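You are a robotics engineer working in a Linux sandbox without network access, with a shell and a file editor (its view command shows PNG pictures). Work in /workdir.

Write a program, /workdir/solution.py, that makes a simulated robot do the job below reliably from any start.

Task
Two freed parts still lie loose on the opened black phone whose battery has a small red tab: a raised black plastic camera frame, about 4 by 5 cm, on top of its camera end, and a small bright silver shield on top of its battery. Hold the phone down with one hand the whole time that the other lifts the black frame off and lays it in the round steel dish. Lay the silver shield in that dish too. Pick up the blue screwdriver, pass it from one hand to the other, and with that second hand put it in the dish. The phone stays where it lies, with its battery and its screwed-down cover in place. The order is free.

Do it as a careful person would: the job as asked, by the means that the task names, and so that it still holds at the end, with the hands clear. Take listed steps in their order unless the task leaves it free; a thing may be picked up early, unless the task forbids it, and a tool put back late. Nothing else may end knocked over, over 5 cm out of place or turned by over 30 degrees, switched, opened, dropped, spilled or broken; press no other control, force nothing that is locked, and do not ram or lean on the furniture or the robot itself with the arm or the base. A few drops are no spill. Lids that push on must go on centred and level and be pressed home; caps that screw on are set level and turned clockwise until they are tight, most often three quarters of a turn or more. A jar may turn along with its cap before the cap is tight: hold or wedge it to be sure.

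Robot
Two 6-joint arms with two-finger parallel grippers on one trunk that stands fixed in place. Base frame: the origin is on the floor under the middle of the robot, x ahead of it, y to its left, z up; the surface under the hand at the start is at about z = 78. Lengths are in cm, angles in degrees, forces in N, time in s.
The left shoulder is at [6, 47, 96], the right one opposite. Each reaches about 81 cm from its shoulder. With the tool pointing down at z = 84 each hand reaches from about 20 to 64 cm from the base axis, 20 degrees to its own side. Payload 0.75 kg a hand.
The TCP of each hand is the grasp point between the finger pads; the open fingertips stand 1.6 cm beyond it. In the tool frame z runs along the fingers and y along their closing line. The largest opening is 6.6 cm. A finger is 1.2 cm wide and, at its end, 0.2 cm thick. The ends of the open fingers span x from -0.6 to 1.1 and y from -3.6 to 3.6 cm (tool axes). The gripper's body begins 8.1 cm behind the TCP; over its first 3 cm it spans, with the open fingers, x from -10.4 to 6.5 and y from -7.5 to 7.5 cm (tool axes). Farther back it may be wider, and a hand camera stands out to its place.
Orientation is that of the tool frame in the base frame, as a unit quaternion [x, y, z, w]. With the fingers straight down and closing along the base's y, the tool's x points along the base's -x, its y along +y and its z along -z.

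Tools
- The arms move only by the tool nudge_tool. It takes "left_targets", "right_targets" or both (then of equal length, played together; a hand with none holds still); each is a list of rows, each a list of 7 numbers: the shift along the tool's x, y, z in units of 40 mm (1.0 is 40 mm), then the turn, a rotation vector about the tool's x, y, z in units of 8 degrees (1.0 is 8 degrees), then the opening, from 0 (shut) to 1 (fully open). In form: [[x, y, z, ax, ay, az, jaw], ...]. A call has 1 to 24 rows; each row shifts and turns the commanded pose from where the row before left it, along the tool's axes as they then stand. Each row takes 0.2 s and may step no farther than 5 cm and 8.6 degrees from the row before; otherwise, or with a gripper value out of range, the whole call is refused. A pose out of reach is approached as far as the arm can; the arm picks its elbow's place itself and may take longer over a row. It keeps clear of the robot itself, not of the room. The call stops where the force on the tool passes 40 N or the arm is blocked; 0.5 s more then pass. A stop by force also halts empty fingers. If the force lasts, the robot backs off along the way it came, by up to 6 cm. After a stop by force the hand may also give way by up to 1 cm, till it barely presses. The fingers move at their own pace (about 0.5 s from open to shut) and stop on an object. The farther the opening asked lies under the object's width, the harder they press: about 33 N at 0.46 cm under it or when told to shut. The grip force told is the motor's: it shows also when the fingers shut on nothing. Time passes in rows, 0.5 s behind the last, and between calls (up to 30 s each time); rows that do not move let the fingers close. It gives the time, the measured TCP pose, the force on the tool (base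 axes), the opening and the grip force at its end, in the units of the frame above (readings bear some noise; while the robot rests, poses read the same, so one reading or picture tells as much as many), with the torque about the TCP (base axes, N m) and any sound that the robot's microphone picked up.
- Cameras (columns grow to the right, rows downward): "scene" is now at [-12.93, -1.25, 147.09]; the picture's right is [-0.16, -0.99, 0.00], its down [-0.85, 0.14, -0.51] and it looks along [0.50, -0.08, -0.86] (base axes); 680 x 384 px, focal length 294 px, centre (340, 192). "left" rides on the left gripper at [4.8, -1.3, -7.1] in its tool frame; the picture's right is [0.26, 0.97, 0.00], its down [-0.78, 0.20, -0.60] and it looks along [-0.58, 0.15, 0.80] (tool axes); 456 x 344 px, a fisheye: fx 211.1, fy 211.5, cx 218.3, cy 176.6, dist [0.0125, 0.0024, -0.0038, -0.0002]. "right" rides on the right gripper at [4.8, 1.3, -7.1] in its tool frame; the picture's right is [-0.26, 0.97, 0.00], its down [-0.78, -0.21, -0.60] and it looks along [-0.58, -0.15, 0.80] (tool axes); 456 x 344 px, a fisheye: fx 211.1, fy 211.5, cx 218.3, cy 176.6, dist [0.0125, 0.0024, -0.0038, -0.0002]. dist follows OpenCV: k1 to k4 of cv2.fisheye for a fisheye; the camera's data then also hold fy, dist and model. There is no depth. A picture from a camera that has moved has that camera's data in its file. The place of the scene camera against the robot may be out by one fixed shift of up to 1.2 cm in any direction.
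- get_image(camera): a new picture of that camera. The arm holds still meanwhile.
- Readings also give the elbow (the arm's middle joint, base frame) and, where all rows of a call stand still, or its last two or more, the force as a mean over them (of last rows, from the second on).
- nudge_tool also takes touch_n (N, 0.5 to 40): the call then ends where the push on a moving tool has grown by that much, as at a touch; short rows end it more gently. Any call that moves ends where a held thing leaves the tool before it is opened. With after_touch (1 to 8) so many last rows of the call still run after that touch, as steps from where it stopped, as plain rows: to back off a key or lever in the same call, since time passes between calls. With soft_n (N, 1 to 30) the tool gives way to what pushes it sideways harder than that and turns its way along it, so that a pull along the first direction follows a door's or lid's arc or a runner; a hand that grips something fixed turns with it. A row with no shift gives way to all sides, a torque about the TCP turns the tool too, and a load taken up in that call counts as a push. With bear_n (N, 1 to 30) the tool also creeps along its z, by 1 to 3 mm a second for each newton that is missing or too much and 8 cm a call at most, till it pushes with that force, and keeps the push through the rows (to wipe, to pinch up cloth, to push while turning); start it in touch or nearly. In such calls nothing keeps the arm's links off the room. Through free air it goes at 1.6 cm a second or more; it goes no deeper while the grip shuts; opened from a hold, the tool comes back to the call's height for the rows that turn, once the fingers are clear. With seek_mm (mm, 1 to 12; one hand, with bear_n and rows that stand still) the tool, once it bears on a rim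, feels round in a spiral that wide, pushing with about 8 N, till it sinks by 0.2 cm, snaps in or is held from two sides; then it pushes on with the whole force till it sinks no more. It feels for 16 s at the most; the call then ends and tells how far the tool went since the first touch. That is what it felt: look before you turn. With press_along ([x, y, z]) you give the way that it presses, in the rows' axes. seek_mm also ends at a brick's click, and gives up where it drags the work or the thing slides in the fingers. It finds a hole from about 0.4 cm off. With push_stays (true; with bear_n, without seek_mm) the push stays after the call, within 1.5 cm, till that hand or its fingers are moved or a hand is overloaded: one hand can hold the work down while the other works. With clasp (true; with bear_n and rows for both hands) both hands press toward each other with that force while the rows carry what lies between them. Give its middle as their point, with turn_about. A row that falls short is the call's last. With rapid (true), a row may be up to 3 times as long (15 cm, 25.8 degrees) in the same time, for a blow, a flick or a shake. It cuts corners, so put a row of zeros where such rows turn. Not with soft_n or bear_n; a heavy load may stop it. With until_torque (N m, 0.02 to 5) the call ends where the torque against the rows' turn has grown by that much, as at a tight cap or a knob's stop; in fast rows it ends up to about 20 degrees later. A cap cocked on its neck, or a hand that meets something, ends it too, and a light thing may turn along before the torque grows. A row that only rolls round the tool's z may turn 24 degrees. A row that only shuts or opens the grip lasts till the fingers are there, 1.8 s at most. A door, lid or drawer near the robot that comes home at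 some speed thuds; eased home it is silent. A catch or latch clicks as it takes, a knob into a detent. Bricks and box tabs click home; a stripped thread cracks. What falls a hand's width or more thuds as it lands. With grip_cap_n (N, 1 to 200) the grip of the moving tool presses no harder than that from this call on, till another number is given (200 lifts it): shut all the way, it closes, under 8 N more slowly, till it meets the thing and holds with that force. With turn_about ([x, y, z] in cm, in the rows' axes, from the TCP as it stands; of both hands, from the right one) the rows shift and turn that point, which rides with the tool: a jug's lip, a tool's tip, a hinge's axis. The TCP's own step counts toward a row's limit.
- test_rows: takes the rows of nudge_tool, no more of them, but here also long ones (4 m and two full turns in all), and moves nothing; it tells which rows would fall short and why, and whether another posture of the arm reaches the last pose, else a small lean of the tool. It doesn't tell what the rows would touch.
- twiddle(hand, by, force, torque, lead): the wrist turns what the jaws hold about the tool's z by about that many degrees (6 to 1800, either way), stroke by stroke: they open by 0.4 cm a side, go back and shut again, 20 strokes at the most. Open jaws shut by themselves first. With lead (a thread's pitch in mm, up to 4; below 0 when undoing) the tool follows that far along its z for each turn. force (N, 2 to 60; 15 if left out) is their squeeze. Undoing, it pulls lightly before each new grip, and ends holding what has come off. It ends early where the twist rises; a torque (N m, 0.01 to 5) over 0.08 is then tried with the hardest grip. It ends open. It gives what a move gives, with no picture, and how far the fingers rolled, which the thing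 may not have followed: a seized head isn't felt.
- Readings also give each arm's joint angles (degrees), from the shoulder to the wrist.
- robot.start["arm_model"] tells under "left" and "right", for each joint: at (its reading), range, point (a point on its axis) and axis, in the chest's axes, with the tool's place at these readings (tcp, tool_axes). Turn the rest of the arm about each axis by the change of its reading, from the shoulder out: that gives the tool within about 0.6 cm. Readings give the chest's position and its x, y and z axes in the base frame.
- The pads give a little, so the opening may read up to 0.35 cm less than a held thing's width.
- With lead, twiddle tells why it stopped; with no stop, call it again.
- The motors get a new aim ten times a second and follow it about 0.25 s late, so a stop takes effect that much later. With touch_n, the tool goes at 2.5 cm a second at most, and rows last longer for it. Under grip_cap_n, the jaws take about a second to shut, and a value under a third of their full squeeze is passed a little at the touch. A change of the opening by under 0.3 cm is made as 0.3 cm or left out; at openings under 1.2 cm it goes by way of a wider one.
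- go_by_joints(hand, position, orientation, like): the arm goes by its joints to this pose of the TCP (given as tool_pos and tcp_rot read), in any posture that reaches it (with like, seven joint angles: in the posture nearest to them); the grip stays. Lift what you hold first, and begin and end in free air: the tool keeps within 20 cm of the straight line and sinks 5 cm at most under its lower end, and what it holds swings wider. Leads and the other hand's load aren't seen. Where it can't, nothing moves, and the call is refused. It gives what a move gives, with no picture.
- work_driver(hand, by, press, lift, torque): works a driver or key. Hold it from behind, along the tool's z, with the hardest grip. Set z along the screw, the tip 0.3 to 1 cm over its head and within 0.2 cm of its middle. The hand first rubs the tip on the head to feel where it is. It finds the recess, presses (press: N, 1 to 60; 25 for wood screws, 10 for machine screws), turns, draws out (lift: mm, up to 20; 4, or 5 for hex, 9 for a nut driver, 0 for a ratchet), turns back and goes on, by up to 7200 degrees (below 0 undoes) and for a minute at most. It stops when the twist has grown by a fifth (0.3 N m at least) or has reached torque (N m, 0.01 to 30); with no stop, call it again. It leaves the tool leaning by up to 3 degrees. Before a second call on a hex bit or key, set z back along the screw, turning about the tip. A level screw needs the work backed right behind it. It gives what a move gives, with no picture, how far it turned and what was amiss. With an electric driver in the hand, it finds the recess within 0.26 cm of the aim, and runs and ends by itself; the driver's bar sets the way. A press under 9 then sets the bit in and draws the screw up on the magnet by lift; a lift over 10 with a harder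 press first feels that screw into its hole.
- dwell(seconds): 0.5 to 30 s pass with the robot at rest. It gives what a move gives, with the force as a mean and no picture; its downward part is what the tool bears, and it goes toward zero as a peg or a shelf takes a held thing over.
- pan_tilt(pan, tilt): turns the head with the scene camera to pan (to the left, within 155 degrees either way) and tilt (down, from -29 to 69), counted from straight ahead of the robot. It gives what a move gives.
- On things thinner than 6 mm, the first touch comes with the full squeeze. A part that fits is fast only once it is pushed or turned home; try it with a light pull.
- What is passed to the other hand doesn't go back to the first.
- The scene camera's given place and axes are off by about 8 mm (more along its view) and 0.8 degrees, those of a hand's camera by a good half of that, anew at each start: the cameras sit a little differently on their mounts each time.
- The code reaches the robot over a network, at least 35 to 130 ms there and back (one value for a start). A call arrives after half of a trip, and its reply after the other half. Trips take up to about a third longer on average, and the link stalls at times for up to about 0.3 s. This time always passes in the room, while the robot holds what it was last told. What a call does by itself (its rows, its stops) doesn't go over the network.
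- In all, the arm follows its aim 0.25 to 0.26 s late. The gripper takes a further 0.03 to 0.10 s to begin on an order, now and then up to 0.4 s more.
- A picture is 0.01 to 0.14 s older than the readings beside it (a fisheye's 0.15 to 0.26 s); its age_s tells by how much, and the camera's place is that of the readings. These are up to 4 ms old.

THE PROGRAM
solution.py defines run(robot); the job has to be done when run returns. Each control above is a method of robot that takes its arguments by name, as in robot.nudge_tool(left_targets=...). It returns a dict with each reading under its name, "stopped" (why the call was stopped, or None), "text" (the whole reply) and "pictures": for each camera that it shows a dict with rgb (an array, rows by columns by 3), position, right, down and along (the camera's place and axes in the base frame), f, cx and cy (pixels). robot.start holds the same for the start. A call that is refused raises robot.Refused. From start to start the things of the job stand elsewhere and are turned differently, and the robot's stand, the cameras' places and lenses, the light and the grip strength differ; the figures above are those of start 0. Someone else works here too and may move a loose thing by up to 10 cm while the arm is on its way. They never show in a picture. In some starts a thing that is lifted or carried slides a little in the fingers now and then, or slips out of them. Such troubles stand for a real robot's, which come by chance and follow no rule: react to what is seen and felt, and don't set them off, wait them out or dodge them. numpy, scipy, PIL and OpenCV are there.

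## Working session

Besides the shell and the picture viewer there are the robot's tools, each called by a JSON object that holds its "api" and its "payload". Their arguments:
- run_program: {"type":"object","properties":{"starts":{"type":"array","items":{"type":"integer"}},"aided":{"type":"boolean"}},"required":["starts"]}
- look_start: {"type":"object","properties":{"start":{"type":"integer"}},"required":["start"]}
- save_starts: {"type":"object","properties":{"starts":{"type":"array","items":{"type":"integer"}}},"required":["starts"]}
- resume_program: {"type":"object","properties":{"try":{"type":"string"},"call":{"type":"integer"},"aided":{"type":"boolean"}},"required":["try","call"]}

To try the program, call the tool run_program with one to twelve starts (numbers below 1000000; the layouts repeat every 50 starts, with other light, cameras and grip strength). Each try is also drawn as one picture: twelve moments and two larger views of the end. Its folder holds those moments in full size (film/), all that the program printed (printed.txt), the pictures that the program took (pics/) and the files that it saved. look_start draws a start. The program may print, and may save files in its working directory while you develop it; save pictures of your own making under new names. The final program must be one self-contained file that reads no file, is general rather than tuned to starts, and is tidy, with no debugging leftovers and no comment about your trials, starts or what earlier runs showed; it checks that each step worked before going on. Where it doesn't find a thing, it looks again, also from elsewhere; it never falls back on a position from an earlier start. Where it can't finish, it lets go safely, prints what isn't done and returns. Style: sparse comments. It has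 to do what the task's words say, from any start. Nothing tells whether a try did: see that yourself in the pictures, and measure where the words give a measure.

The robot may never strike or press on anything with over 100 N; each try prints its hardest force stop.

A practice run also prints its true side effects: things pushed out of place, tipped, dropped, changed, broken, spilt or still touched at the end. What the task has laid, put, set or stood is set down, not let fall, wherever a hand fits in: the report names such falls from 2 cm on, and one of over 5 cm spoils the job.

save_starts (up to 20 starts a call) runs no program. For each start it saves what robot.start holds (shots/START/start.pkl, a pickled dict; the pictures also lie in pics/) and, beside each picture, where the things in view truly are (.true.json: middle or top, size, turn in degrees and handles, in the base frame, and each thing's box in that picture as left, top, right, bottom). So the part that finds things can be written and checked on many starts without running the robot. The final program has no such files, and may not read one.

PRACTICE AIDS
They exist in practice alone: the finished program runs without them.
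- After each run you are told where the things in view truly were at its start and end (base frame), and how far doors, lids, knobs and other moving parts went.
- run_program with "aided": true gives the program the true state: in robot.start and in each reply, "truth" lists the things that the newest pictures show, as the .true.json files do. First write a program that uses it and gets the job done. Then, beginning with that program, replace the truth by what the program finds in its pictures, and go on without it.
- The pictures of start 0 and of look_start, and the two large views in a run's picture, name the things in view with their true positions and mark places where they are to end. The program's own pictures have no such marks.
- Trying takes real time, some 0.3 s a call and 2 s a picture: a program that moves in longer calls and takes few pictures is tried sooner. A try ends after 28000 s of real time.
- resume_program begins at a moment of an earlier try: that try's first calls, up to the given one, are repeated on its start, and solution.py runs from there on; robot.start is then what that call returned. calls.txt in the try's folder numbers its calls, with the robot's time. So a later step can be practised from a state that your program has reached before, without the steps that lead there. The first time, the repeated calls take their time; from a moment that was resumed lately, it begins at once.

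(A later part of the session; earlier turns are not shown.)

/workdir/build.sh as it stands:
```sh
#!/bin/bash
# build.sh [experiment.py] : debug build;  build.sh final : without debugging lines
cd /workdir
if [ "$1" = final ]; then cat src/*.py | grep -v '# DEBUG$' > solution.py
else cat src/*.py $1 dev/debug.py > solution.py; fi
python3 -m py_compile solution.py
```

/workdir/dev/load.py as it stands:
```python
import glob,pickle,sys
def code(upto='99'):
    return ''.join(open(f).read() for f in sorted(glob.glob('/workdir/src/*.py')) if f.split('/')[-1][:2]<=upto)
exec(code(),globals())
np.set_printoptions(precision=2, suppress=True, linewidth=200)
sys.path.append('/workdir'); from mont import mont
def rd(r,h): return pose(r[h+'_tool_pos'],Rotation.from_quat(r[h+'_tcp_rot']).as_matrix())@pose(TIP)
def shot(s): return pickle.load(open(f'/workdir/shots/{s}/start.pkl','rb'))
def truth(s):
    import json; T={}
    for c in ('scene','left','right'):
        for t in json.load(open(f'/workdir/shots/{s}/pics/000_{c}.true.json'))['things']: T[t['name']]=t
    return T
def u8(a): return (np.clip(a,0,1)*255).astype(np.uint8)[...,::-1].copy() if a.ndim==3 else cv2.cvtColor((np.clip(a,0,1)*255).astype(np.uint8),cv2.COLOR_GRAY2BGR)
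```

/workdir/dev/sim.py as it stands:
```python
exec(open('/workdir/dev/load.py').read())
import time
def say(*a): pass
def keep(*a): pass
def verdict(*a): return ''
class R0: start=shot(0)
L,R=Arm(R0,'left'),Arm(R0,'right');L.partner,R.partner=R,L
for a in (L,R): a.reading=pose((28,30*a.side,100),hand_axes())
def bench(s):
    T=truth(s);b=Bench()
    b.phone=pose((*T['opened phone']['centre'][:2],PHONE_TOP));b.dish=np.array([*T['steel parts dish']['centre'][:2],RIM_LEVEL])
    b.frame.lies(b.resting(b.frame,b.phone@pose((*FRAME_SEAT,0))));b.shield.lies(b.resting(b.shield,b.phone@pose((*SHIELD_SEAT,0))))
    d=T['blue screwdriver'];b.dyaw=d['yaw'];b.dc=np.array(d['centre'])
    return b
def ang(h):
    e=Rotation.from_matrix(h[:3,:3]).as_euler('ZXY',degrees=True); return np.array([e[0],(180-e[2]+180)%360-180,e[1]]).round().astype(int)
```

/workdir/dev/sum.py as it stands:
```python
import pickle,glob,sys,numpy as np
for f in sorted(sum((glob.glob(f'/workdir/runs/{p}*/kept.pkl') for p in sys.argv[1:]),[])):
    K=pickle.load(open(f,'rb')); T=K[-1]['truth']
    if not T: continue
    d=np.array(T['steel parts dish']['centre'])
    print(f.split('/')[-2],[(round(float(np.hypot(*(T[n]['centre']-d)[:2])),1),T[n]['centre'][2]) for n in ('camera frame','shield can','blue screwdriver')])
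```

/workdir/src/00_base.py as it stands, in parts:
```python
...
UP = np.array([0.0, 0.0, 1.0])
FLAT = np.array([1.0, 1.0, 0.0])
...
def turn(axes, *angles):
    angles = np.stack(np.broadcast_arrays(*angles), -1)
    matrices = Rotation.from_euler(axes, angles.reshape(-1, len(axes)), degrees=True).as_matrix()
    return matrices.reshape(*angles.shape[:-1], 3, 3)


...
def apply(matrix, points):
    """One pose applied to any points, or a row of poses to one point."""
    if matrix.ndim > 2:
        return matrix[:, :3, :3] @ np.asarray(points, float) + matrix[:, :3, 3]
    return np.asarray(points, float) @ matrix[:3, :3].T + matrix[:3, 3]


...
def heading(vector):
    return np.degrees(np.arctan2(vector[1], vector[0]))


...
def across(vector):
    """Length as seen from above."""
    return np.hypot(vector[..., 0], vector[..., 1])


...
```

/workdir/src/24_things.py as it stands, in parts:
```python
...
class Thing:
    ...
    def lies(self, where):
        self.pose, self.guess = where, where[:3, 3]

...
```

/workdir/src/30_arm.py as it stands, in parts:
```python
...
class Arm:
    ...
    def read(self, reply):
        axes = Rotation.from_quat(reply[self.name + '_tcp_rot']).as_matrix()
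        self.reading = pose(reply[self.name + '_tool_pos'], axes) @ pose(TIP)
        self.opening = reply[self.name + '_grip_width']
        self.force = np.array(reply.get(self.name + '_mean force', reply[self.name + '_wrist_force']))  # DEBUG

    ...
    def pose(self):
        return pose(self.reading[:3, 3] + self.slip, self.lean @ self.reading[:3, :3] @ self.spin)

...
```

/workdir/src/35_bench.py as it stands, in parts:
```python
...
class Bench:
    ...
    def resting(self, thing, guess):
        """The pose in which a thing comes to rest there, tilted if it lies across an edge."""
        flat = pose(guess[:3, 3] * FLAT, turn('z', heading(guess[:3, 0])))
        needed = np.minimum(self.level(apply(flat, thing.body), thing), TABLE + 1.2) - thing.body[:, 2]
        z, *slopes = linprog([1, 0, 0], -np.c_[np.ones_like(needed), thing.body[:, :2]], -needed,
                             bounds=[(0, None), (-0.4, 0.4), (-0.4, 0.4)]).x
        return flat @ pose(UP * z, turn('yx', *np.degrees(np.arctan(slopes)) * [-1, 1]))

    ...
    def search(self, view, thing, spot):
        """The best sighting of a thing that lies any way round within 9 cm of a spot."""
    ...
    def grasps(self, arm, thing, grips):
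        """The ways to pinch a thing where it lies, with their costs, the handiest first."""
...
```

{"api": "run_program", "payload": {"starts": [76,78,79,81,82,84,86,87,88,89,100,106], "aided": true}}

```text
start 76: the program ran to its end; ended at 248 s after 155 calls; force stops 1, the hardest at 40 N; side effects: none; picture: runs/053_start76/film.png
truly, at the start (base frame, cm): opened phone middle [36.0, 5.0, 78.4], turned -90.0 degrees; camera frame middle [40.9, 4.5, 78.9], turned -90.0 degrees; steel parts dish middle [54.4, -0.2, 80.1], turned -97.0 degrees; shield can middle [34.5, 5.0, 78.8], turned -90.0 degrees; blue screwdriver middle [26.3, -19.7, 78.5], turned 30.0 degrees; phone battery middle [35.1, 5.0, 78.5], turned -90.0 degrees; board cover middle [41.1, 5.0, 78.6], turned -90.0 degrees
truly, at the end (base frame, cm): opened phone middle [36.1, 4.8, 78.4], turned -89.0 degrees; camera frame middle [53.3, 0.8, 78.6], turned -55.0 degrees; steel parts dish middle [54.0, 0.1, 80.1], turned -95.0 degrees; shield can middle [55.6, 0.8, 78.9], turned -116.0 degrees; blue screwdriver middle [53.4, 0.2, 79.2], turned -45.0 degrees; phone screw middle [41.3, 8.0, 78.6], turned -89.0 degrees; phone battery middle [35.2, 4.8, 78.5], turned -89.0 degrees; board cover middle [41.2, 4.9, 78.6], turned -89.0 degrees; phone screw middle [39.8, 1.7, 78.6], turned -89.0 degrees; phone screw middle [42.8, 1.8, 78.6], turned -89.0 degrees
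truly, parts that move: heater knob turns from 0 (shut) to 120 (open) degrees: 0 at the start, 0 to 0 on the way, 0 at the end; charger switch turns from -9 (shut) to 9 (open) degrees: -9 at the start, -9 to -9 on the way, -9 at the end; phone power button slides from 0 (shut) to 1 (open) mm: -0 at the start, -0 to -0 on the way, -0 at the end
All three things lie in the dish.

start 78: the program ran to its end; ended at 255 s after 158 calls; force stops 0; side effects: none; picture: runs/053_start78/film.png
truly, at the start (base frame, cm): opened phone middle [36.0, 0.0, 78.4], turned -90.0 degrees; camera frame middle [40.9, -0.5, 78.9], turned -90.0 degrees; steel parts dish middle [58.0, -0.4, 80.1], turned 95.0 degrees; shield can middle [34.5, 0.0, 78.8], turned -90.0 degrees; blue screwdriver middle [28.5, -18.3, 78.5], turned -10.0 degrees; phone battery middle [35.1, 0.0, 78.5], turned -90.0 degrees; board cover middle [41.1, 0.0, 78.6], turned -90.0 degrees; small plastic cup middle [70.5, -21.0, 80.0], turned -90.0 degrees; customer's battery middle [75.0, -13.5, 78.2], turned -84.0 degrees
truly, at the end (base frame, cm): opened phone middle [36.0, -0.1, 78.4], turned -90.0 degrees; camera frame middle [57.2, 0.1, 78.6], turned -54.0 degrees; steel parts dish middle [57.8, -0.5, 80.1], turned 95.0 degrees; shield can middle [56.0, -2.4, 78.9], turned -59.0 degrees; blue screwdriver middle [57.6, 0.0, 79.3], turned -51.0 degrees; phone screw middle [42.6, -3.2, 78.6], turned -90.0 degrees; phone battery middle [35.1, -0.1, 78.5], turned -90.0 degrees; board cover middle [41.1, -0.1, 78.6], turned -90.0 degrees
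truly, parts that move: phone power button slides from 0 (shut) to 1 (open) mm: -0 at the start, -0 to -0 on the way, -0 at the end; charger switch turns from -9 (shut) to 9 (open) degrees: -9 at the start, -9 to -9 on the way, -9 at the end; heater knob turns from 0 (shut) to 120 (open) degrees: 0 at the start, 0 to 0 on the way, 0 at the end
All three things lie in the dish.

start 79: the program ran to its end; ended at 303 s after 182 calls; force stops 0; side effects: none; picture: runs/053_start79/film.png
truly, at the start (base frame, cm): opened phone middle [36.0, 15.0, 78.4], turned -90.0 degrees; camera frame middle [40.9, 14.5, 78.9], turned -90.0 degrees; steel parts dish middle [60.9, 9.2, 80.1], turned -29.0 degrees; shield can middle [34.5, 15.0, 78.8], turned -90.0 degrees; blue screwdriver middle [24.1, 2.8, 78.5], turned 7.0 degrees; board cover middle [41.1, 15.0, 78.6], turned -90.0 degrees; phone battery middle [35.1, 15.0, 78.5], turned -90.0 degrees; small plastic cup middle [70.5, -6.0, 80.0], turned -90.0 degrees; usb plug middle [71.1, 25.0, 79.1], turned -90.0 degrees; charger switch middle [74.8, 25.0, 82.0], turned to -9.0 degrees (shut -9.0, open 9.0)
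truly, at the end (base frame, cm): opened phone middle [36.1, 15.0, 78.4], turned -90.0 degrees; camera frame middle [60.2, 9.7, 78.6], turned -56.0 degrees; steel parts dish middle [60.7, 9.2, 80.1], turned -29.0 degrees; shield can middle [60.1, 6.6, 78.8], turned -134.0 degrees; blue screwdriver middle [60.7, 9.8, 79.3], turned 48.0 degrees; phone battery middle [35.2, 15.0, 78.5], turned -90.0 degrees; board cover middle [41.2, 15.0, 78.6], turned -90.0 degrees
truly, parts that move: charger switch turns from -9 (shut) to 9 (open) degrees: -9 at the start, -9 to -9 on the way, -9 at the end; heater knob turns from 0 (shut) to 120 (open) degrees: 0 at the start, 0 to 0 on the way, 0 at the end; phone power button slides from 0 (shut) to 1 (open) mm: -0 at the start, -0 to -0 on the way, -0 at the end
Trouble: the black frame is no longer where it was.
Trouble: the black frame is no longer where it was.
All three things lie in the dish.

start 81: the program ran to its end; ended at 250 s after 157 calls; force stops 0; side effects: none; picture: runs/053_start81/film.png
truly, at the start (base frame, cm): opened phone middle [36.0, 0.0, 78.4], turned -90.0 degrees; camera frame middle [40.9, -0.5, 78.9], turned -90.0 degrees; steel parts dish middle [57.6, -5.9, 80.1], turned -30.0 degrees; shield can middle [34.5, 0.0, 78.8], turned -90.0 degrees; blue screwdriver middle [43.4, -19.3, 78.5], turned 2.0 degrees; phone battery middle [35.1, 0.0, 78.5], turned -90.0 degrees; board cover middle [41.1, 0.0, 78.6], turned -90.0 degrees; usb plug middle [71.1, 10.0, 79.1], turned -90.0 degrees
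truly, at the end (base frame, cm): opened phone middle [36.1, 0.0, 78.4], turned -90.0 degrees; camera frame middle [56.8, -5.8, 78.6], turned -125.0 degrees; steel parts dish middle [57.0, -5.6, 80.1], turned -32.0 degrees; shield can middle [53.0, -6.2, 78.8], turned -60.0 degrees; blue screwdriver middle [57.1, -5.7, 79.3], turned 44.0 degrees; phone battery middle [35.2, 0.0, 78.5], turned -90.0 degrees; board cover middle [41.2, 0.0, 78.6], turned -90.0 degrees; charging cable middle [58.6, 55.7, 78.2]
truly, parts that move: charger switch turns from -9 (shut) to 9 (open) degrees: -9 at the start, -9 to -9 on the way, -9 at the end; phone power button slides from 0 (shut) to 1 (open) mm: -0 at the start, -0 to -0 on the way, -0 at the end; heater knob turns from 0 (shut) to 120 (open) degrees: 0 at the start, 0 to 0 on the way, 0 at the end
All three things lie in the dish.

start 82: the program ran to its end; ended at 293 s after 181 calls; force stops 0; side effects: none; picture: runs/053_start82/film.png
truly, at the start (base frame, cm): opened phone middle [36.0, 5.0, 78.4], turned -90.0 degrees; camera frame middle [40.9, 4.5, 78.9], turned -90.0 degrees; steel parts dish middle [59.1, 3.0, 80.1], turned -173.0 degrees; shield can middle [34.5, 5.0, 78.8], turned -90.0 degrees; blue screwdriver middle [39.7, -2.8, 78.5], turned 116.0 degrees; phone battery middle [35.1, 5.0, 78.5], turned -90.0 degrees; board cover middle [41.1, 5.0, 78.6], turned -90.0 degrees; small plastic cup middle [70.5, -16.0, 80.0], turned -90.0 degrees
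truly, at the end (base frame, cm): opened phone middle [36.1, 4.6, 78.4], turned -89.0 degrees; camera frame middle [58.3, 3.6, 78.6], turned -50.0 degrees; steel parts dish middle [59.1, 3.0, 80.1], turned -173.0 degrees; shield can middle [59.0, 2.9, 78.9], turned -120.0 degrees; blue screwdriver middle [58.6, 1.3, 79.3], turned -33.0 degrees; phone battery middle [35.2, 4.6, 78.5], turned -89.0 degrees; board cover middle [41.2, 4.7, 78.6], turned -89.0 degrees
truly, parts that move: heater knob turns from 0 (shut) to 120 (open) degrees: 0 at the start, 0 to 0 on the way, 0 at the end; charger switch turns from -9 (shut) to 9 (open) degrees: -9 at the start, -9 to -9 on the way, -9 at the end; phone power button slides from 0 (shut) to 1 (open) mm: -0 at the start, -0 to -0 on the way, -0 at the end
All three things lie in the dish.

start 84: the program ran to its end; ended at 250 s after 157 calls; force stops 0; side effects: none; picture: runs/053_start84/film.png
truly, at the start (base frame, cm): opened phone middle [36.0, 0.0, 78.4], turned -90.0 degrees; camera frame middle [40.9, -0.5, 78.9], turned -90.0 degrees; steel parts dish middle [58.9, -4.7, 80.1], turned 48.0 degrees; shield can middle [34.5, 0.0, 78.8], turned -90.0 degrees; blue screwdriver middle [26.9, -11.9, 78.5], turned -177.0 degrees; phone battery middle [35.1, 0.0, 78.5], turned -90.0 degrees; board cover middle [41.1, 0.0, 78.6], turned -90.0 degrees; usb plug middle [71.1, 10.0, 79.1], turned -90.0 degrees
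truly, at the end (base frame, cm): opened phone middle [36.1, 0.0, 78.4], turned -90.0 degrees; camera frame middle [49.1, -5.1, 78.6], turned -57.0 degrees; steel parts dish middle [51.7, -3.6, 80.1], turned 44.0 degrees; shield can middle [47.7, -1.8, 78.7], turned -109.0 degrees; blue screwdriver middle [51.9, -3.2, 78.9], turned 33.0 degrees; phone screw middle [39.7, 3.1, 78.6], turned -90.0 degrees; phone screw middle [41.3, 3.1, 78.6], turned -90.0 degrees; phone battery middle [35.2, 0.1, 78.5], turned -90.0 degrees; board cover middle [41.2, 0.0, 78.6], turned -90.0 degrees
truly, parts that move: charger switch turns from -9 (shut) to 9 (open) degrees: -9 at the start, -9 to -9 on the way, -9 at the end; phone power button slides from 0 (shut) to 1 (open) mm: -0 at the start, -0 to -0 on the way, -0 at the end; heater knob turns from 0 (shut) to 120 (open) degrees: 0 at the start, 0 to 0 on the way, 0 at the end
All three things lie in the dish.

start 86: the program ran to its end; ended at 256 s after 156 calls; force stops 0; side effects: none; picture: runs/053_start86/film.png
truly, at the start (base frame, cm): opened phone middle [36.0, 5.0, 78.4], turned -90.0 degrees; camera frame middle [40.9, 4.5, 78.9], turned -90.0 degrees; steel parts dish middle [60.6, 2.5, 80.1], turned -18.0 degrees; shield can middle [34.5, 5.0, 78.8], turned -90.0 degrees; blue screwdriver middle [41.3, -8.0, 78.5], turned 52.0 degrees; phone battery middle [35.1, 5.0, 78.5], turned -90.0 degrees; board cover middle [41.1, 5.0, 78.6], turned -90.0 degrees; small plastic cup middle [70.5, -16.0, 80.0], turned -90.0 degrees
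truly, at the end (base frame, cm): opened phone middle [36.2, 4.5, 78.4], turned -90.0 degrees; camera frame middle [59.7, 3.0, 78.6], turned -39.0 degrees; steel parts dish middle [60.1, 2.6, 80.1], turned -16.0 degrees; shield can middle [57.5, 3.9, 78.9], turned -118.0 degrees; blue screwdriver middle [59.7, 2.9, 79.4], turned -5.0 degrees; phone battery middle [35.3, 4.5, 78.5], turned -90.0 degrees; board cover middle [41.3, 4.5, 78.6], turned -90.0 degrees
truly, parts that move: heater knob turns from 0 (shut) to 120 (open) degrees: 0 at the start, 0 to 0 on the way, 0 at the end; charger switch turns from -9 (shut) to 9 (open) degrees: -9 at the start, -9 to -9 on the way, -9 at the end; phone power button slides from 0 (shut) to 1 (open) mm: -0 at the start, -0 to -0 on the way, -0 at the end
All three things lie in the dish.

start 87: the program ran to its end; ended at 286 s after 178 calls; force stops 0; side effects: none; picture: runs/053_start87/film.png
truly, at the start (base frame, cm): opened phone middle [41.0, 10.0, 78.4], turned -90.0 degrees; camera frame middle [45.9, 9.5, 78.9], turned -90.0 degrees; steel parts dish middle [64.7, 9.3, 80.1], turned -4.0 degrees; shield can middle [39.5, 10.0, 78.8], turned -90.0 degrees; blue screwdriver middle [30.7, -9.9, 78.5], turned 168.0 degrees; phone battery middle [40.1, 10.0, 78.5], turned -90.0 degrees; board cover middle [46.1, 10.0, 78.6], turned -90.0 degrees
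truly, at the end (base frame, cm): opened phone middle [41.1, 9.8, 78.4], turned -89.0 degrees; camera frame middle [61.5, 10.3, 78.6], turned -115.0 degrees; steel parts dish middle [63.9, 9.2, 80.1], turned -6.0 degrees; shield can middle [64.1, 7.1, 78.7], turned -110.0 degrees; blue screwdriver middle [65.6, 10.8, 78.9], turned 44.0 degrees; phone battery middle [40.2, 9.8, 78.5], turned -89.0 degrees; board cover middle [46.2, 9.9, 78.6], turned -89.0 degrees
truly, parts that move: charger switch turns from -9 (shut) to 9 (open) degrees: -9 at the start, -9 to -9 on the way, -9 at the end; phone power button slides from 0 (shut) to 1 (open) mm: -0 at the start, -0 to -0 on the way, -0 at the end; heater knob turns from 0 (shut) to 120 (open) degrees: 0 at the start, 0 to 0 on the way, 0 at the end
Trouble: the silver shield slipped out of the left hand.
All three things lie in the dish.

start 88: the program ran to its end; ended at 256 s after 156 calls; force stops 0; side effects: none; picture: runs/053_start88/film.png
truly, at the start (base frame, cm): opened phone middle [36.0, 5.0, 78.4], turned -90.0 degrees; camera frame middle [40.9, 4.5, 78.9], turned -90.0 degrees; steel parts dish middle [57.8, 1.4, 80.1], turned -37.0 degrees; shield can middle [34.5, 5.0, 78.8], turned -90.0 degrees; blue screwdriver middle [26.8, -2.7, 78.5], turned -100.0 degrees; phone battery middle [35.1, 5.0, 78.5], turned -90.0 degrees; board cover middle [41.1, 5.0, 78.6], turned -90.0 degrees; small plastic cup middle [70.5, -16.0, 80.0], turned -90.0 degrees
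truly, at the end (base frame, cm): opened phone middle [36.1, 5.0, 78.4], turned -90.0 degrees; camera frame middle [57.1, 1.9, 78.6], turned -43.0 degrees; steel parts dish middle [57.5, 1.7, 80.1], turned -37.0 degrees; shield can middle [54.6, 3.4, 78.9], turned -122.0 degrees; blue screwdriver middle [57.6, 1.7, 79.3], turned -28.0 degrees; phone battery middle [35.2, 5.0, 78.5], turned -90.0 degrees; board cover middle [41.2, 5.0, 78.6], turned -90.0 degrees
truly, parts that move: heater knob turns from 0 (shut) to 120 (open) degrees: 0 at the start, 0 to 0 on the way, 0 at the end; charger switch turns from -9 (shut) to 9 (open) degrees: -9 at the start, -9 to -9 on the way, -9 at the end; phone power button slides from 0 (shut) to 1 (open) mm: -0 at the start, -0 to -0 on the way, -0 at the end
All three things lie in the dish.

start 89: the program ran to its end; ended at 305 s after 184 calls; force stops 0; side effects: none; picture: runs/053_start89/film.png
truly, at the start (base frame, cm): opened phone middle [36.0, 5.0, 78.4], turned -90.0 degrees; camera frame middle [40.9, 4.5, 78.9], turned -90.0 degrees; steel parts dish middle [56.2, -3.8, 80.1], turned -164.0 degrees; shield can middle [34.5, 5.0, 78.8], turned -90.0 degrees; blue screwdriver middle [26.3, -3.2, 78.5], turned -114.0 degrees; phone battery middle [35.1, 5.0, 78.5], turned -90.0 degrees; board cover middle [41.1, 5.0, 78.6], turned -90.0 degrees
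truly, at the end (base frame, cm): opened phone middle [36.1, 4.8, 78.4], turned -89.0 degrees; camera frame middle [55.6, -3.8, 78.6], turned -45.0 degrees; steel parts dish middle [56.0, -3.9, 80.1], turned -164.0 degrees; blue screwdriver middle [57.9, -6.0, 79.0], turned 129.0 degrees; phone battery middle [35.2, 4.8, 78.5], turned -89.0 degrees; board cover middle [41.2, 4.8, 78.6], turned -89.0 degrees
truly, parts that move: charger switch turns from -9 (shut) to 9 (open) degrees: -9 at the start, -9 to -9 on the way, -9 at the end; heater knob turns from 0 (shut) to 120 (open) degrees: 0 at the start, 0 to 0 on the way, 0 at the end; phone power button slides from 0 (shut) to 1 (open) mm: -0 at the start, -0 to -0 on the way, -0 at the end
Trouble: the silver shield slipped out of the right hand.
All three things lie in the dish.

start 100: the program ran to its end; ended at 315 s after 199 calls; force stops 0; side effects: none; picture: runs/053_start100/film.png
truly, at the start (base frame, cm): opened phone middle [36.0, 10.0, 78.4], turned -90.0 degrees; camera frame middle [40.9, 9.5, 78.9], turned -90.0 degrees; steel parts dish middle [53.9, 0.9, 80.1], turned -1.0 degrees; shield can middle [34.5, 10.0, 78.8], turned -90.0 degrees; blue screwdriver middle [36.1, -3.0, 78.5], turned 166.0 degrees; phone battery middle [35.1, 10.0, 78.5], turned -90.0 degrees; board cover middle [41.1, 10.0, 78.6], turned -90.0 degrees; small plastic cup middle [70.5, -11.0, 80.0], turned -90.0 degrees
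truly, at the end (base frame, cm): opened phone middle [36.2, 9.6, 78.4], turned -89.0 degrees; camera frame middle [53.2, 1.1, 78.6], turned -53.0 degrees; steel parts dish middle [53.4, 1.3, 80.1], turned -1.0 degrees; shield can middle [51.7, 4.1, 78.7], turned 28.0 degrees; blue screwdriver middle [52.3, -0.6, 79.3], turned -115.0 degrees; phone battery middle [35.3, 9.6, 78.5], turned -89.0 degrees; board cover middle [41.3, 9.7, 78.6], turned -89.0 degrees; phone screw middle [39.8, 6.6, 78.6], turned -89.0 degrees; phone screw middle [42.8, 6.7, 78.6], turned -89.0 degrees
truly, parts that move: heater knob turns from 0 (shut) to 120 (open) degrees: 0 at the start, 0 to 0 on the way, 0 at the end; charger switch turns from -9 (shut) to 9 (open) degrees: -9 at the start, -9 to -9 on the way, -9 at the end; phone power button slides from 0 (shut) to 1 (open) mm: -0 at the start, -0 to -0 on the way, -0 at the end
Trouble: the silver shield slipped out of the left hand.
All three things lie in the dish.

start 106: the program ran to its end; ended at 257 s after 157 calls; force stops 0; side effects: none; picture: runs/053_start106/film.png
truly, at the start (base frame, cm): opened phone middle [41.0, 10.0, 78.4], turned -90.0 degrees; camera frame middle [45.9, 9.5, 78.9], turned -90.0 degrees; steel parts dish middle [60.0, 4.7, 80.1], turned 101.0 degrees; shield can middle [39.5, 10.0, 78.8], turned -90.0 degrees; blue screwdriver middle [43.1, -8.5, 78.5], turned -52.0 degrees; phone battery middle [40.1, 10.0, 78.5], turned -90.0 degrees; board cover middle [46.1, 10.0, 78.6], turned -90.0 degrees
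truly, at the end (base frame, cm): opened phone middle [41.2, 10.1, 78.4], turned -90.0 degrees; camera frame middle [57.3, 6.1, 78.6], turned -119.0 degrees; steel parts dish middle [59.6, 4.8, 80.1], turned 104.0 degrees; shield can middle [59.6, 4.6, 78.9], turned -113.0 degrees; blue screwdriver middle [61.7, 6.3, 78.9], turned 36.0 degrees; phone battery middle [40.3, 10.1, 78.5], turned -90.0 degrees; board cover middle [46.3, 10.1, 78.6], turned -90.0 degrees; phone screw middle [47.8, 7.0, 78.6], turned -90.0 degrees
truly, parts that move: charger switch turns from -9 (shut) to 9 (open) degrees: -9 at the start, -9 to -9 on the way, -9 at the end; heater knob turns from 0 (shut) to 120 (open) degrees: 0 at the start, 0 to 0 on the way, 0 at the end; phone power button slides from 0 (shut) to 1 (open) mm: -0 at the start, -0 to -0 on the way, -0 at the end
All three things lie in the dish.
```

```bash
cd /workdir; grep -h "EXP hold" runs/053_*/log.txt | cut -c5-170; python3 dev/sum.py 053_start89; grep -n -B9 -A6 "stopped" runs/053_start76/log.txt | cut -c1-260; echo; grep -E "track black|TROUBLE|grasp .*black" runs/053_start79/log.txt | cut -c1-150 | awk 'NR>6' | head -30
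```

```text
EXP hold right 23 Fz min/med/max [8.6  9.45 9.89] range z,x,y [0.02 0.13 0.07] seen tip [-6.44 -1.77  0.2 ] 0.87
EXP hold right 23 Fz min/med/max [ 8.9   9.71 10.2 ] range z,x,y [0.03 0.06 0.09] seen tip [-6.21 -1.88  0.33] 0.82
EXP hold right 23 Fz min/med/max [ 9.68 10.11 10.67] range z,x,y [0.01 0.07 0.02] seen tip [-6.25 -1.85  0.19] 0.88
EXP hold right 23 Fz min/med/max [ 9.4  10.16 10.7 ] range z,x,y [0.01 0.03 0.04] seen tip [-5.75 -2.17 -0.1 ] 0.93
EXP hold right 42 Fz min/med/max [7.5  8.84 9.72] range z,x,y [0.05 0.12 0.09] seen tip [-6.33 -1.81  0.22] 0.82
EXP hold left 23 Fz min/med/max [ 9.48  9.86 10.48] range z,x,y [0.01 0.07 0.02] seen tip [-6.42  1.94  0.13] 0.9
EXP hold right 23 Fz min/med/max [ 9.42 10.09 10.75] range z,x,y [0.01 0.12 0.04] seen tip [-6.13 -2.    0.15] 0.89
EXP hold left 23 Fz min/med/max [ 9.4  10.19 10.88] range z,x,y [0.03 0.06 0.06] seen tip [-5.91  2.63  0.16] 0.92
EXP hold right 24 Fz min/med/max [ 8.8   9.46 10.16] range z,x,y [0.02 0.13 0.07] seen tip [-6.42 -1.75  0.21] 0.88
EXP hold right 23 Fz min/med/max [ 9.47  9.93 10.59] range z,x,y [0.   0.02 0.01] seen tip [-11.41  -6.07   4.1 ] 0.62
EXP hold right 23 Fz min/med/max [ 8.96  9.65 10.4 ] range z,x,y [0.02 0.04 0.02] seen tip [-6.18 -1.86  0.18] 0.87
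EXP hold right 23 Fz min/med/max [8.8  9.37 9.98] range z,x,y [0.01 0.05 0.03] seen tip [-6.35 -1.82  0.15] 0.89
053_start89 [(0.4, 78.6), (3.9, 78.5), (2.8, 79.0)]
157-107 track blue screwdriver [ 25.16 -18.47  78.5 ] -57 up [0. 0.] score 7.44 ERR [-0.23 -0.41  0.  ] yaw 3 (tilt 1)
158-108 move right to [ 26.44 -20.44  79.3 ] off [-0.17  0.21  0.39] 0.2 F [2.24 2.87 6.93] w 2.78 effort 0.2
159-109 move right to [ 26.44 -20.44  79.3 ] off [-0.15  0.08  0.19] 0.2 F [1.59 3.43 7.04] w 2.78 effort 0.2
160-111 pic 27 right
161-111 track blue screwdriver [ 25.16 -18.47  78.5 ] -57 up [0. 0.] score 7.52 ERR [-0.23 -0.41  0.  ] yaw 3 (tilt 1)
162-112 move right to [ 26.44 -20.44  79.1 ] off [-0.14 -0.02  0.07] 0.2 F [0.62 2.35 6.53] w 2.48 effort 0.2
163-113 move right to [ 26.44 -20.44  78.05] off [-0.06  0.01  0.18] 0.2 F [ 2.69  2.85 17.46] w 2.57 effort 0.2
164-114 press right [-0.06  0.    0.23] F [-1.4 -2.3 19.7]
165-116 pic 28 right
166:117    [call 117] nudge_tool stops so far: 1, the hardest at 40 N / stopped in row 1 (right hand): the force on the tool passed its limit at 40 N (the readings are from after the stop); the commanded pose is now the measured one
167-118    [call 118] nudge_tool stops so far: 1, the hardest at 40 N
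168-118 move right to [ 25.93 -20.65  82.83] off [ 0.18 -0.11 -0.68] 0.8 F [ -0.42   0.47 -10.26] w 0.84 effort 0.19
169-118 meeting [36.98 -2.77 87.  ] [-41 -49  49] [  8   4 -13] [-2.48 -0.71 -0.19] [ 0.57 -0.79 -0.21]
170-119    [call 119] nudge_tool stops so far: 1, the hardest at 40 N
171-119 move right to [38.92 -2.54 85.73] off [ 0.24 -0.41 -1.47] 2.1 F [-12.9   -9.18   5.38] w 0.84 effort 0.06
172-120    [call 120] nudge_tool stops so far: 1, the hardest at 40 N

 23 grasp left black frame 1.5 Grasp(x=0, yaw=180, pitch=30, width=4.0, opening=5.8, way_out=array([0., 0., 1.]))
 27 track black frame [40.84 14.22 78.9 ] -1 up [0. 0.] score 0.77 ERR [0.15 0.14 0.  ] yaw -1 (tilt 0)
 27 TROUBLE the black frame is no longer where it was
 34 track black frame [40.8  14.24 78.9 ] 0 up [0. 0.] score 3.39 ERR [0.21 0.06 0.  ] yaw 0 (tilt 0)
 34 track black frame [40.73 14.24 78.9 ] 179 up [0. 0.] score 2.18 ERR [0.14 0.06 0.  ] yaw 179 (tilt 0)
 34 track black frame [32.11 14.92 78.9 ] 31 up [0. 0.] score 0.76 ERR [-8.48  0.74  0.  ] yaw 31 (tilt 0)
 34 track black frame [30.47 15.56 78.9 ] -145 up [0. 0.] score 0.0 ERR [-10.13   1.38   0.  ] yaw 215 (tilt 0)
 34 track black frame [32.56 15.69 78.9 ] 21 up [0. 0.] score 0.63 ERR [-8.04  1.51  0.  ] yaw 21 (tilt 0)
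 34 track black frame [31.64 17.82 78.9 ] -157 up [0. 0.] score -0.0 ERR [-8.95  3.64 -0.  ] yaw 203 (tilt 0)
 34 grasp left black frame 2.0 Grasp(x=0, yaw=180, pitch=30, width=4.0, opening=5.8, way_out=array([0., 0., 1.]))
 38 track black frame [40.87 14.24 78.9 ] -1 up [0. 0.] score 0.75 ERR [0.18 0.06 0.  ] yaw -1 (tilt 0)
 38 TROUBLE the black frame is no longer where it was
 45 track black frame [40.84 14.19 78.9 ] 0 up [0. 0.] score 3.46 ERR [0.15 0.02 0.  ] yaw 0 (tilt 0)
 45 track black frame [40.77 14.19 78.9 ] 179 up [0. 0.] score 2.27 ERR [0.08 0.02 0.  ] yaw 179 (tilt 0)
 45 track black frame [32.12 14.82 78.9 ] 30 up [0. 0.] score 0.75 ERR [-8.57  0.64  0.  ] yaw 30 (tilt 0)
 45 track black frame [30.57 15.43 78.9 ] -144 up [0. 0.] score 0.0 ERR [-10.12   1.26   0.  ] yaw 216 (tilt 0)
 45 track black frame [32.67 15.71 78.9 ] 21 up [0. 0.] score 0.62 ERR [-8.03  1.53  0.  ] yaw 21 (tilt 0)
 45 track black frame [31.75 17.84 78.9 ] -157 up [0. 0.] score -0.0 ERR [-8.94  3.66 -0.  ] yaw 203 (tilt 0)
 45 grasp left black frame 2.2 Grasp(x=0, yaw=270, pitch=35, width=5.7, opening=6.6, way_out=array([0., 0., 1.]))
 48 track black frame [40.77 14.33 78.9 ] -1 up [0. 0.] score 3.52 ERR [0.08 0.16 0.  ] yaw -1 (tilt 0)
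 51 track black frame [40.77 14.4  78.9 ] -2 up [0. 0.] score 2.76 ERR [0.08 0.23 0.  ] yaw -2 (tilt 0)
 54 track black frame [40.78 14.47 78.9 ] -4 up [0. 0.] score 1.99 ERR [ 0.08  0.3  -0.  ] yaw -4 (tilt 0)
 77 track black frame [59.87  9.17 78.4 ] 33 up [0. 0.] score 9.61 ERR [ 0.16 -0.15 -0.2 ] yaw 0 (tilt 0)
```

```bash
cd /workdir && cat > dev/t8.py <<'E'
import pickle,glob,re,numpy as np
rows=[]
for f in sorted(glob.glob('/workdir/runs/0[2-5]*/kept.pkl')):
    r=f.split('/')[-2]
    if r[:3] not in ('028','029','031','041','043','045','049','051','052','053'): continue
    L=open(f.replace('kept.pkl','log.txt')).read().split('\n')
    idx=[(i,'shield can' if 'silver' in l else 'camera frame') for i,l in enumerate(L) if re.search('TROUBLE the (silver shield|black frame) slipped',l)]
    if not idx: continue
    K=pickle.load(open(f,'rb'))
    for i,n in idx:
        ks=[k for k in K if k['line']>i][:3]
        for k in ks:
            t=k['truth'][n]
            if t['centre'][2]<80: break
        d=np.hypot(*(np.array(t['centre'])-k['truth']['steel parts dish']['centre'])[:2])
        rows.append((n,round(d,1),t['tilt'],r))
for n in ('shield can','camera frame'): print(n,sorted((d,t) for m,d,t,r in rows if m==n))
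print([(r,d) for m,d,t,r in rows if 5.7<d<9])
E
python3 dev/t8.py; cat > dev/t9.py <<'E'
exec(open('/workdir/dev/sim.py').read())
rng=np.random.default_rng(0)
for r in (6.8,7.3,7.8,8.5,9.2):
    ok=[]
    for s in range(0,40,4):
        b=bench(s);T=b.shield;b.frame.pose=None
        for rep in range(2):
            a=heading(b.phone[:3,3]-b.dish)+rng.uniform(-25,25)
            for _ in range(200):
                P=pose(b.dish*FLAT+turn('z',a)@[r,0,0]+UP*78.05,turn('z',rng.uniform(0,360)))
                if across(apply(P,T.body)-b.dish).min()>5.8: break
            else: continue
            T.lies(b.resting(T,P))
            ok.append(any(next(b.grasps(arm,T,T.grips),None) is not None for arm in (L,R)))
    print(r,len(ok),np.mean(ok),flush=True)
E
export OMP_NUM_THREADS=1; timeout 500 python3 dev/t9.py
```

```text
shield can [(np.float64(0.6), 166), (np.float64(0.8), 14), (np.float64(1.1), 0), (np.float64(1.4), 0), (np.float64(2.4), 0), (np.float64(2.5), 166), (np.float64(2.7), 0), (np.float64(2.8), 180), (np.float64(2.9), 0), (np.float64(3.3), 0), (np.float64(3.4), 180), (np.float64(3.6), 0), (np.float64(3.7), 0), (np.float64(3.7), 170), (np.float64(4.0), 180), (np.float64(4.1), 0), (np.float64(4.1), 0), (np.float64(4.8), 10), (np.float64(4.9), 0), (np.float64(8.6), 0), (np.float64(9.0), 0), (np.float64(9.5), 0), (np.float64(9.9), 0), (np.float64(10.4), 0), (np.float64(10.7), 16), (np.float64(11.0), 180), (np.float64(11.1), 17), (np.float64(11.1), 180), (np.float64(12.0), 0), (np.float64(12.0), 180), (np.float64(15.2), 180), (np.float64(15.3), 0), (np.float64(15.3), 180), (np.float64(15.5), 180), (np.float64(15.6), 180), (np.float64(16.3), 0), (np.float64(16.6), 180), (np.float64(16.8), 180), (np.float64(17.9), 180), (np.float64(19.5), 0), (np.float64(19.7), 0),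 (np.float64(20.2), 0), (np.float64(20.9), 0), (np.float64(21.1), 0), (np.float64(21.1), 15), (np.float64(21.8), 0), (np.float64(22.6), 0), (np.float64(22.9), 0), (np.float64(24.0), 0), (np.float64(24.7), 0), (np.float64(24.9), 0), (np.float64(29.7), 0)]
camera frame [(np.float64(1.8), 0), (np.float64(2.2), 0), (np.float64(11.9), 10), (np.float64(13.5), 0), (np.float64(14.8), 0), (np.float64(14.8), 0), (np.float64(15.3), 0), (np.float64(17.5), 0)]
[('031_start27', np.float64(8.6))]
6.8 20 0.75
7.3 20 0.6
7.8 20 0.75
8.5 20 1.0
9.2 20 1.0
```

```bash
cd /workdir && cat src/10_fingers.py; sed -n 30,60p src/22_dish.py; ./build.sh final; wc solution.py; awk 'length>120{print FILENAME":"FNR": "length}' solution.py | tr '\n' ' '; python3 -m pyflakes solution.py 2>&1 | head; python3 - <<'E'
import ast,re,collections
s=open('/workdir/solution.py').read();t=ast.parse(s)
names=collections.Counter(re.findall(r'[A-Za-z_]\w*',s))
print([n for n,c in names.items() if c==1 and re.search(r'(def|class) '+n+r'\b|^\s*'+n+r'\s*=|self\.'+n+r'\b.*=',s,re.M)])
for f in ast.walk(t):
    if isinstance(f,ast.FunctionDef):
        st={n.id for n in ast.walk(f) if isinstance(n,ast.Name) and isinstance(n.ctx,ast.Store)}|{a.arg for a in f.args.args}
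        ld={n.id for n in ast.walk(f) if isinstance(n,ast.Name) and isinstance(n.ctx,ast.Load)}
        u=st-ld-{'_','self'}
        if u: print(f.name,u)
E
grep -n "#" solution.py | grep -v -- "-----"
```

```text
# ---------------------------------------------------------------- the hand

# One finger, shut, in the tool's frame: its outline at the tip, and two convex parts.
FINGER_EDGES = [((1.48, 1.79, -2.0), (0.75, 0.24, 1.6), 14),
                ((0.75, 0.0, 1.6), (-0.2, 0.0, 1.62), 4),
                ((-0.2, 0.0, 1.62), (-2.27, 0.57, -4.0), 14)]
FINGER_PARTS = [[(0.75, 0, 1.6), (-0.2, 0, 1.6), (0.75, 0.25, 1.6), (-0.2, 0.25, 1.6),
                 (1.9, 0.4, -3.9), (1.9, 2.6, -3.9), (-2.8, 0.7, -5.3), (-2.8, 2.0, -5.3)],
                [(1.9, 0.4, -3.7), (1.9, 2.6, -3.7), (2.7, 0.4, -4.4), (2.7, 2.6, -4.4),
                 (2.7, 0.4, -5.5), (2.7, 2.6, -5.5), (2.0, 0.6, -7.5), (2.0, 2.6, -7.5),
                 (-2.8, 0.7, -5.3), (-2.8, 0.7, -7.5)]]
# Rail, bracket, camera and motor, as spans along the tool's x, y and z.
HAND_BOXES = [((-2.4, 2.4), (-7.5, 7.5), (-11.1, -8.1)), ((-10.6, -2.5), (-2.2, 2.2), (-14, -9.5)),
              ((3.3, 6.5), (-2.9, 2.9), (-10, -7)), ((-3, 3), (-3, 3), (-22, -11))]


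def filled(corners, count):
    """Points on all lines between the corners of a convex body."""
    corners = np.asarray(corners, float)
    a, b = np.triu_indices(len(corners), 1)
    share = np.linspace(0, 1, count)[:, None, None]
    return np.unique((corners[a] * share + corners[b] * (1 - share)).reshape(-1, 3).round(2), axis=0)


def box(*spans):
    return np.array(list(itertools.product(*spans)), float)


def finger_points(points, opening, side):
    return (np.asarray(points, float) + [0, opening / 2, 0]) * [1, side, 1] - TIP


def hand_parts(opening):
    return [*(finger_points(part, opening, side) for side in (1, -1) for part in FINGER_PARTS),
            *(box(*spans) - TIP for spans in HAND_BOXES)]


@functools.cache
def hand_points(opening):
    return np.concatenate([filled(part, 10) for part in hand_parts(opening)])


def hide(view, corners, margin=3):
    """Take a convex body out of the free part of a view."""
    points = filled(corners[ConvexHull(corners).vertices], 6)
    points = points[apply(inv(view.camera), points)[:, 2] > 0.3]
    if len(points):
        outline = cv2.convexHull(view.project(points).astype(np.int32))
        cv2.fillConvexPoly(view.free, outline, 0)
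        cv2.polylines(view.free, [outline], True, 0, 2 * margin + 1)


def finger_outline(view, mount, opening):
    pixels, normals = [], []
    for side, (start, end, count) in itertools.product((1, -1), FINGER_EDGES):
        share = np.linspace(0, 1, count + 2)[1:-1, None]
        a, b = (view.project(finger_points(start + s * np.subtract(end, start), opening, side), mount)
                for s in (share, share + 0.01))
        pixels.append(a)
        normals.append(unit(b - a) @ [[0, side], [-side, 0]])
    return np.concatenate(pixels), np.concatenate(normals)


def fit_mount(view, mount, opening):
    """The camera's true pose on the hand, from the outline of the open fingers, and the fit's quality."""
    red = blur(view.rgb[..., 0], 0.7)
    fits = []
    for start in itertools.product((0, -0.6, 0.6), repeat=2):
        guess = shifted(mount, (*start, 0))

        def moved(x):
            return pose(guess[:3, 3] + x[:3], small_move(x)[:3, :3] @ guess[:3, :3])

        x, quality = fit_outline(red, view.free, lambda x: finger_outline(view, moved(x), opening),
                                 np.array([1, 1, 1, 0.4, 0.4, 0.4]), (22, 10, 4), 0.06)
        fits.append((quality * (gap(moved(x), mount)[0] < 1.8), moved(x)))
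        if fits[-1][0] > 0.9:
            break
    return max(fits, key=lambda fit: fit[0])[::-1]


                for t in (angles, angles + 0.01))
        return a, unit(b - a) @ [[0, -1], [1, 0]]

    image = blur(steel(view.rgb), 1)
    x, quality = fit_outline(image, view.free, outline, np.array([3, 3, 1, 1, 1]), (14, 7, 4), 0.15)
    return moved(x), quality


def dish_inside(radius):
    """Height of the dish's floor and of its wall, which is thought to go on above the rim."""
    return FLOOR_LEVEL + np.maximum(radius - FLOOR_RADIUS, 0) * (RIM_LEVEL - FLOOR_LEVEL) / (RIM_RADIUS - FLOOR_RADIUS)


def dish_outline(radius, margin=0.45):
    """The height that a hand has to keep at a distance from the dish's middle."""
    return np.where(radius < RIM_RADIUS + margin, np.minimum(dish_inside(radius + margin), RIM_LEVEL + margin), PHONE_TOP + margin)


def dish_clearance(points, dish):
    wall = np.array([RIM_RADIUS - FLOOR_RADIUS, RIM_LEVEL - FLOOR_LEVEL])
    section = np.stack([across(points - dish) - FLOOR_RADIUS, points[:, 2] - FLOOR_LEVEL], 1)
    along = np.clip(section @ wall / (wall @ wall), 0, 1)
    return norm(section - along[:, None] * wall, axis=1).min()


 1542  8488 72267 solution.py
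solution.py:466: 131 solution.py:626: 122 solution.py:784: 121 solution.py:808: 123 solution.py:933: 122 solution.py:990: 125 solution.py:1011: 131 solution.py:1030: 124 solution.py:1032: 126 solution.py:1117: 136 solution.py:1131: 161 solution.py:1161: 122 solution.py:1199: 142 solution.py:1347: 128 solution.py:1349: 132 
python3.13: No module named pyflakes
['bounds']
evidence {'seen'}
evidence {'expected'}
evidence {'expected'}
choose_grasp {'cost'}
242:# One finger, shut, in the tool's frame: its outline at the tip, and two convex parts.
251:# Rail, bracket, camera and motor, as spans along the tool's x, y and z.
323:# The phone's frame lies in the middle of its top face, with x toward the camera end.
330:# Brightness, then middle, half sizes and corner radius, in the order of painting.
587:    # The handle's radius along its length, the light ring on it, and the end of the shaft.
649:        # Each joint stays behind its command by a sag and, along its way, by a friction term.
```

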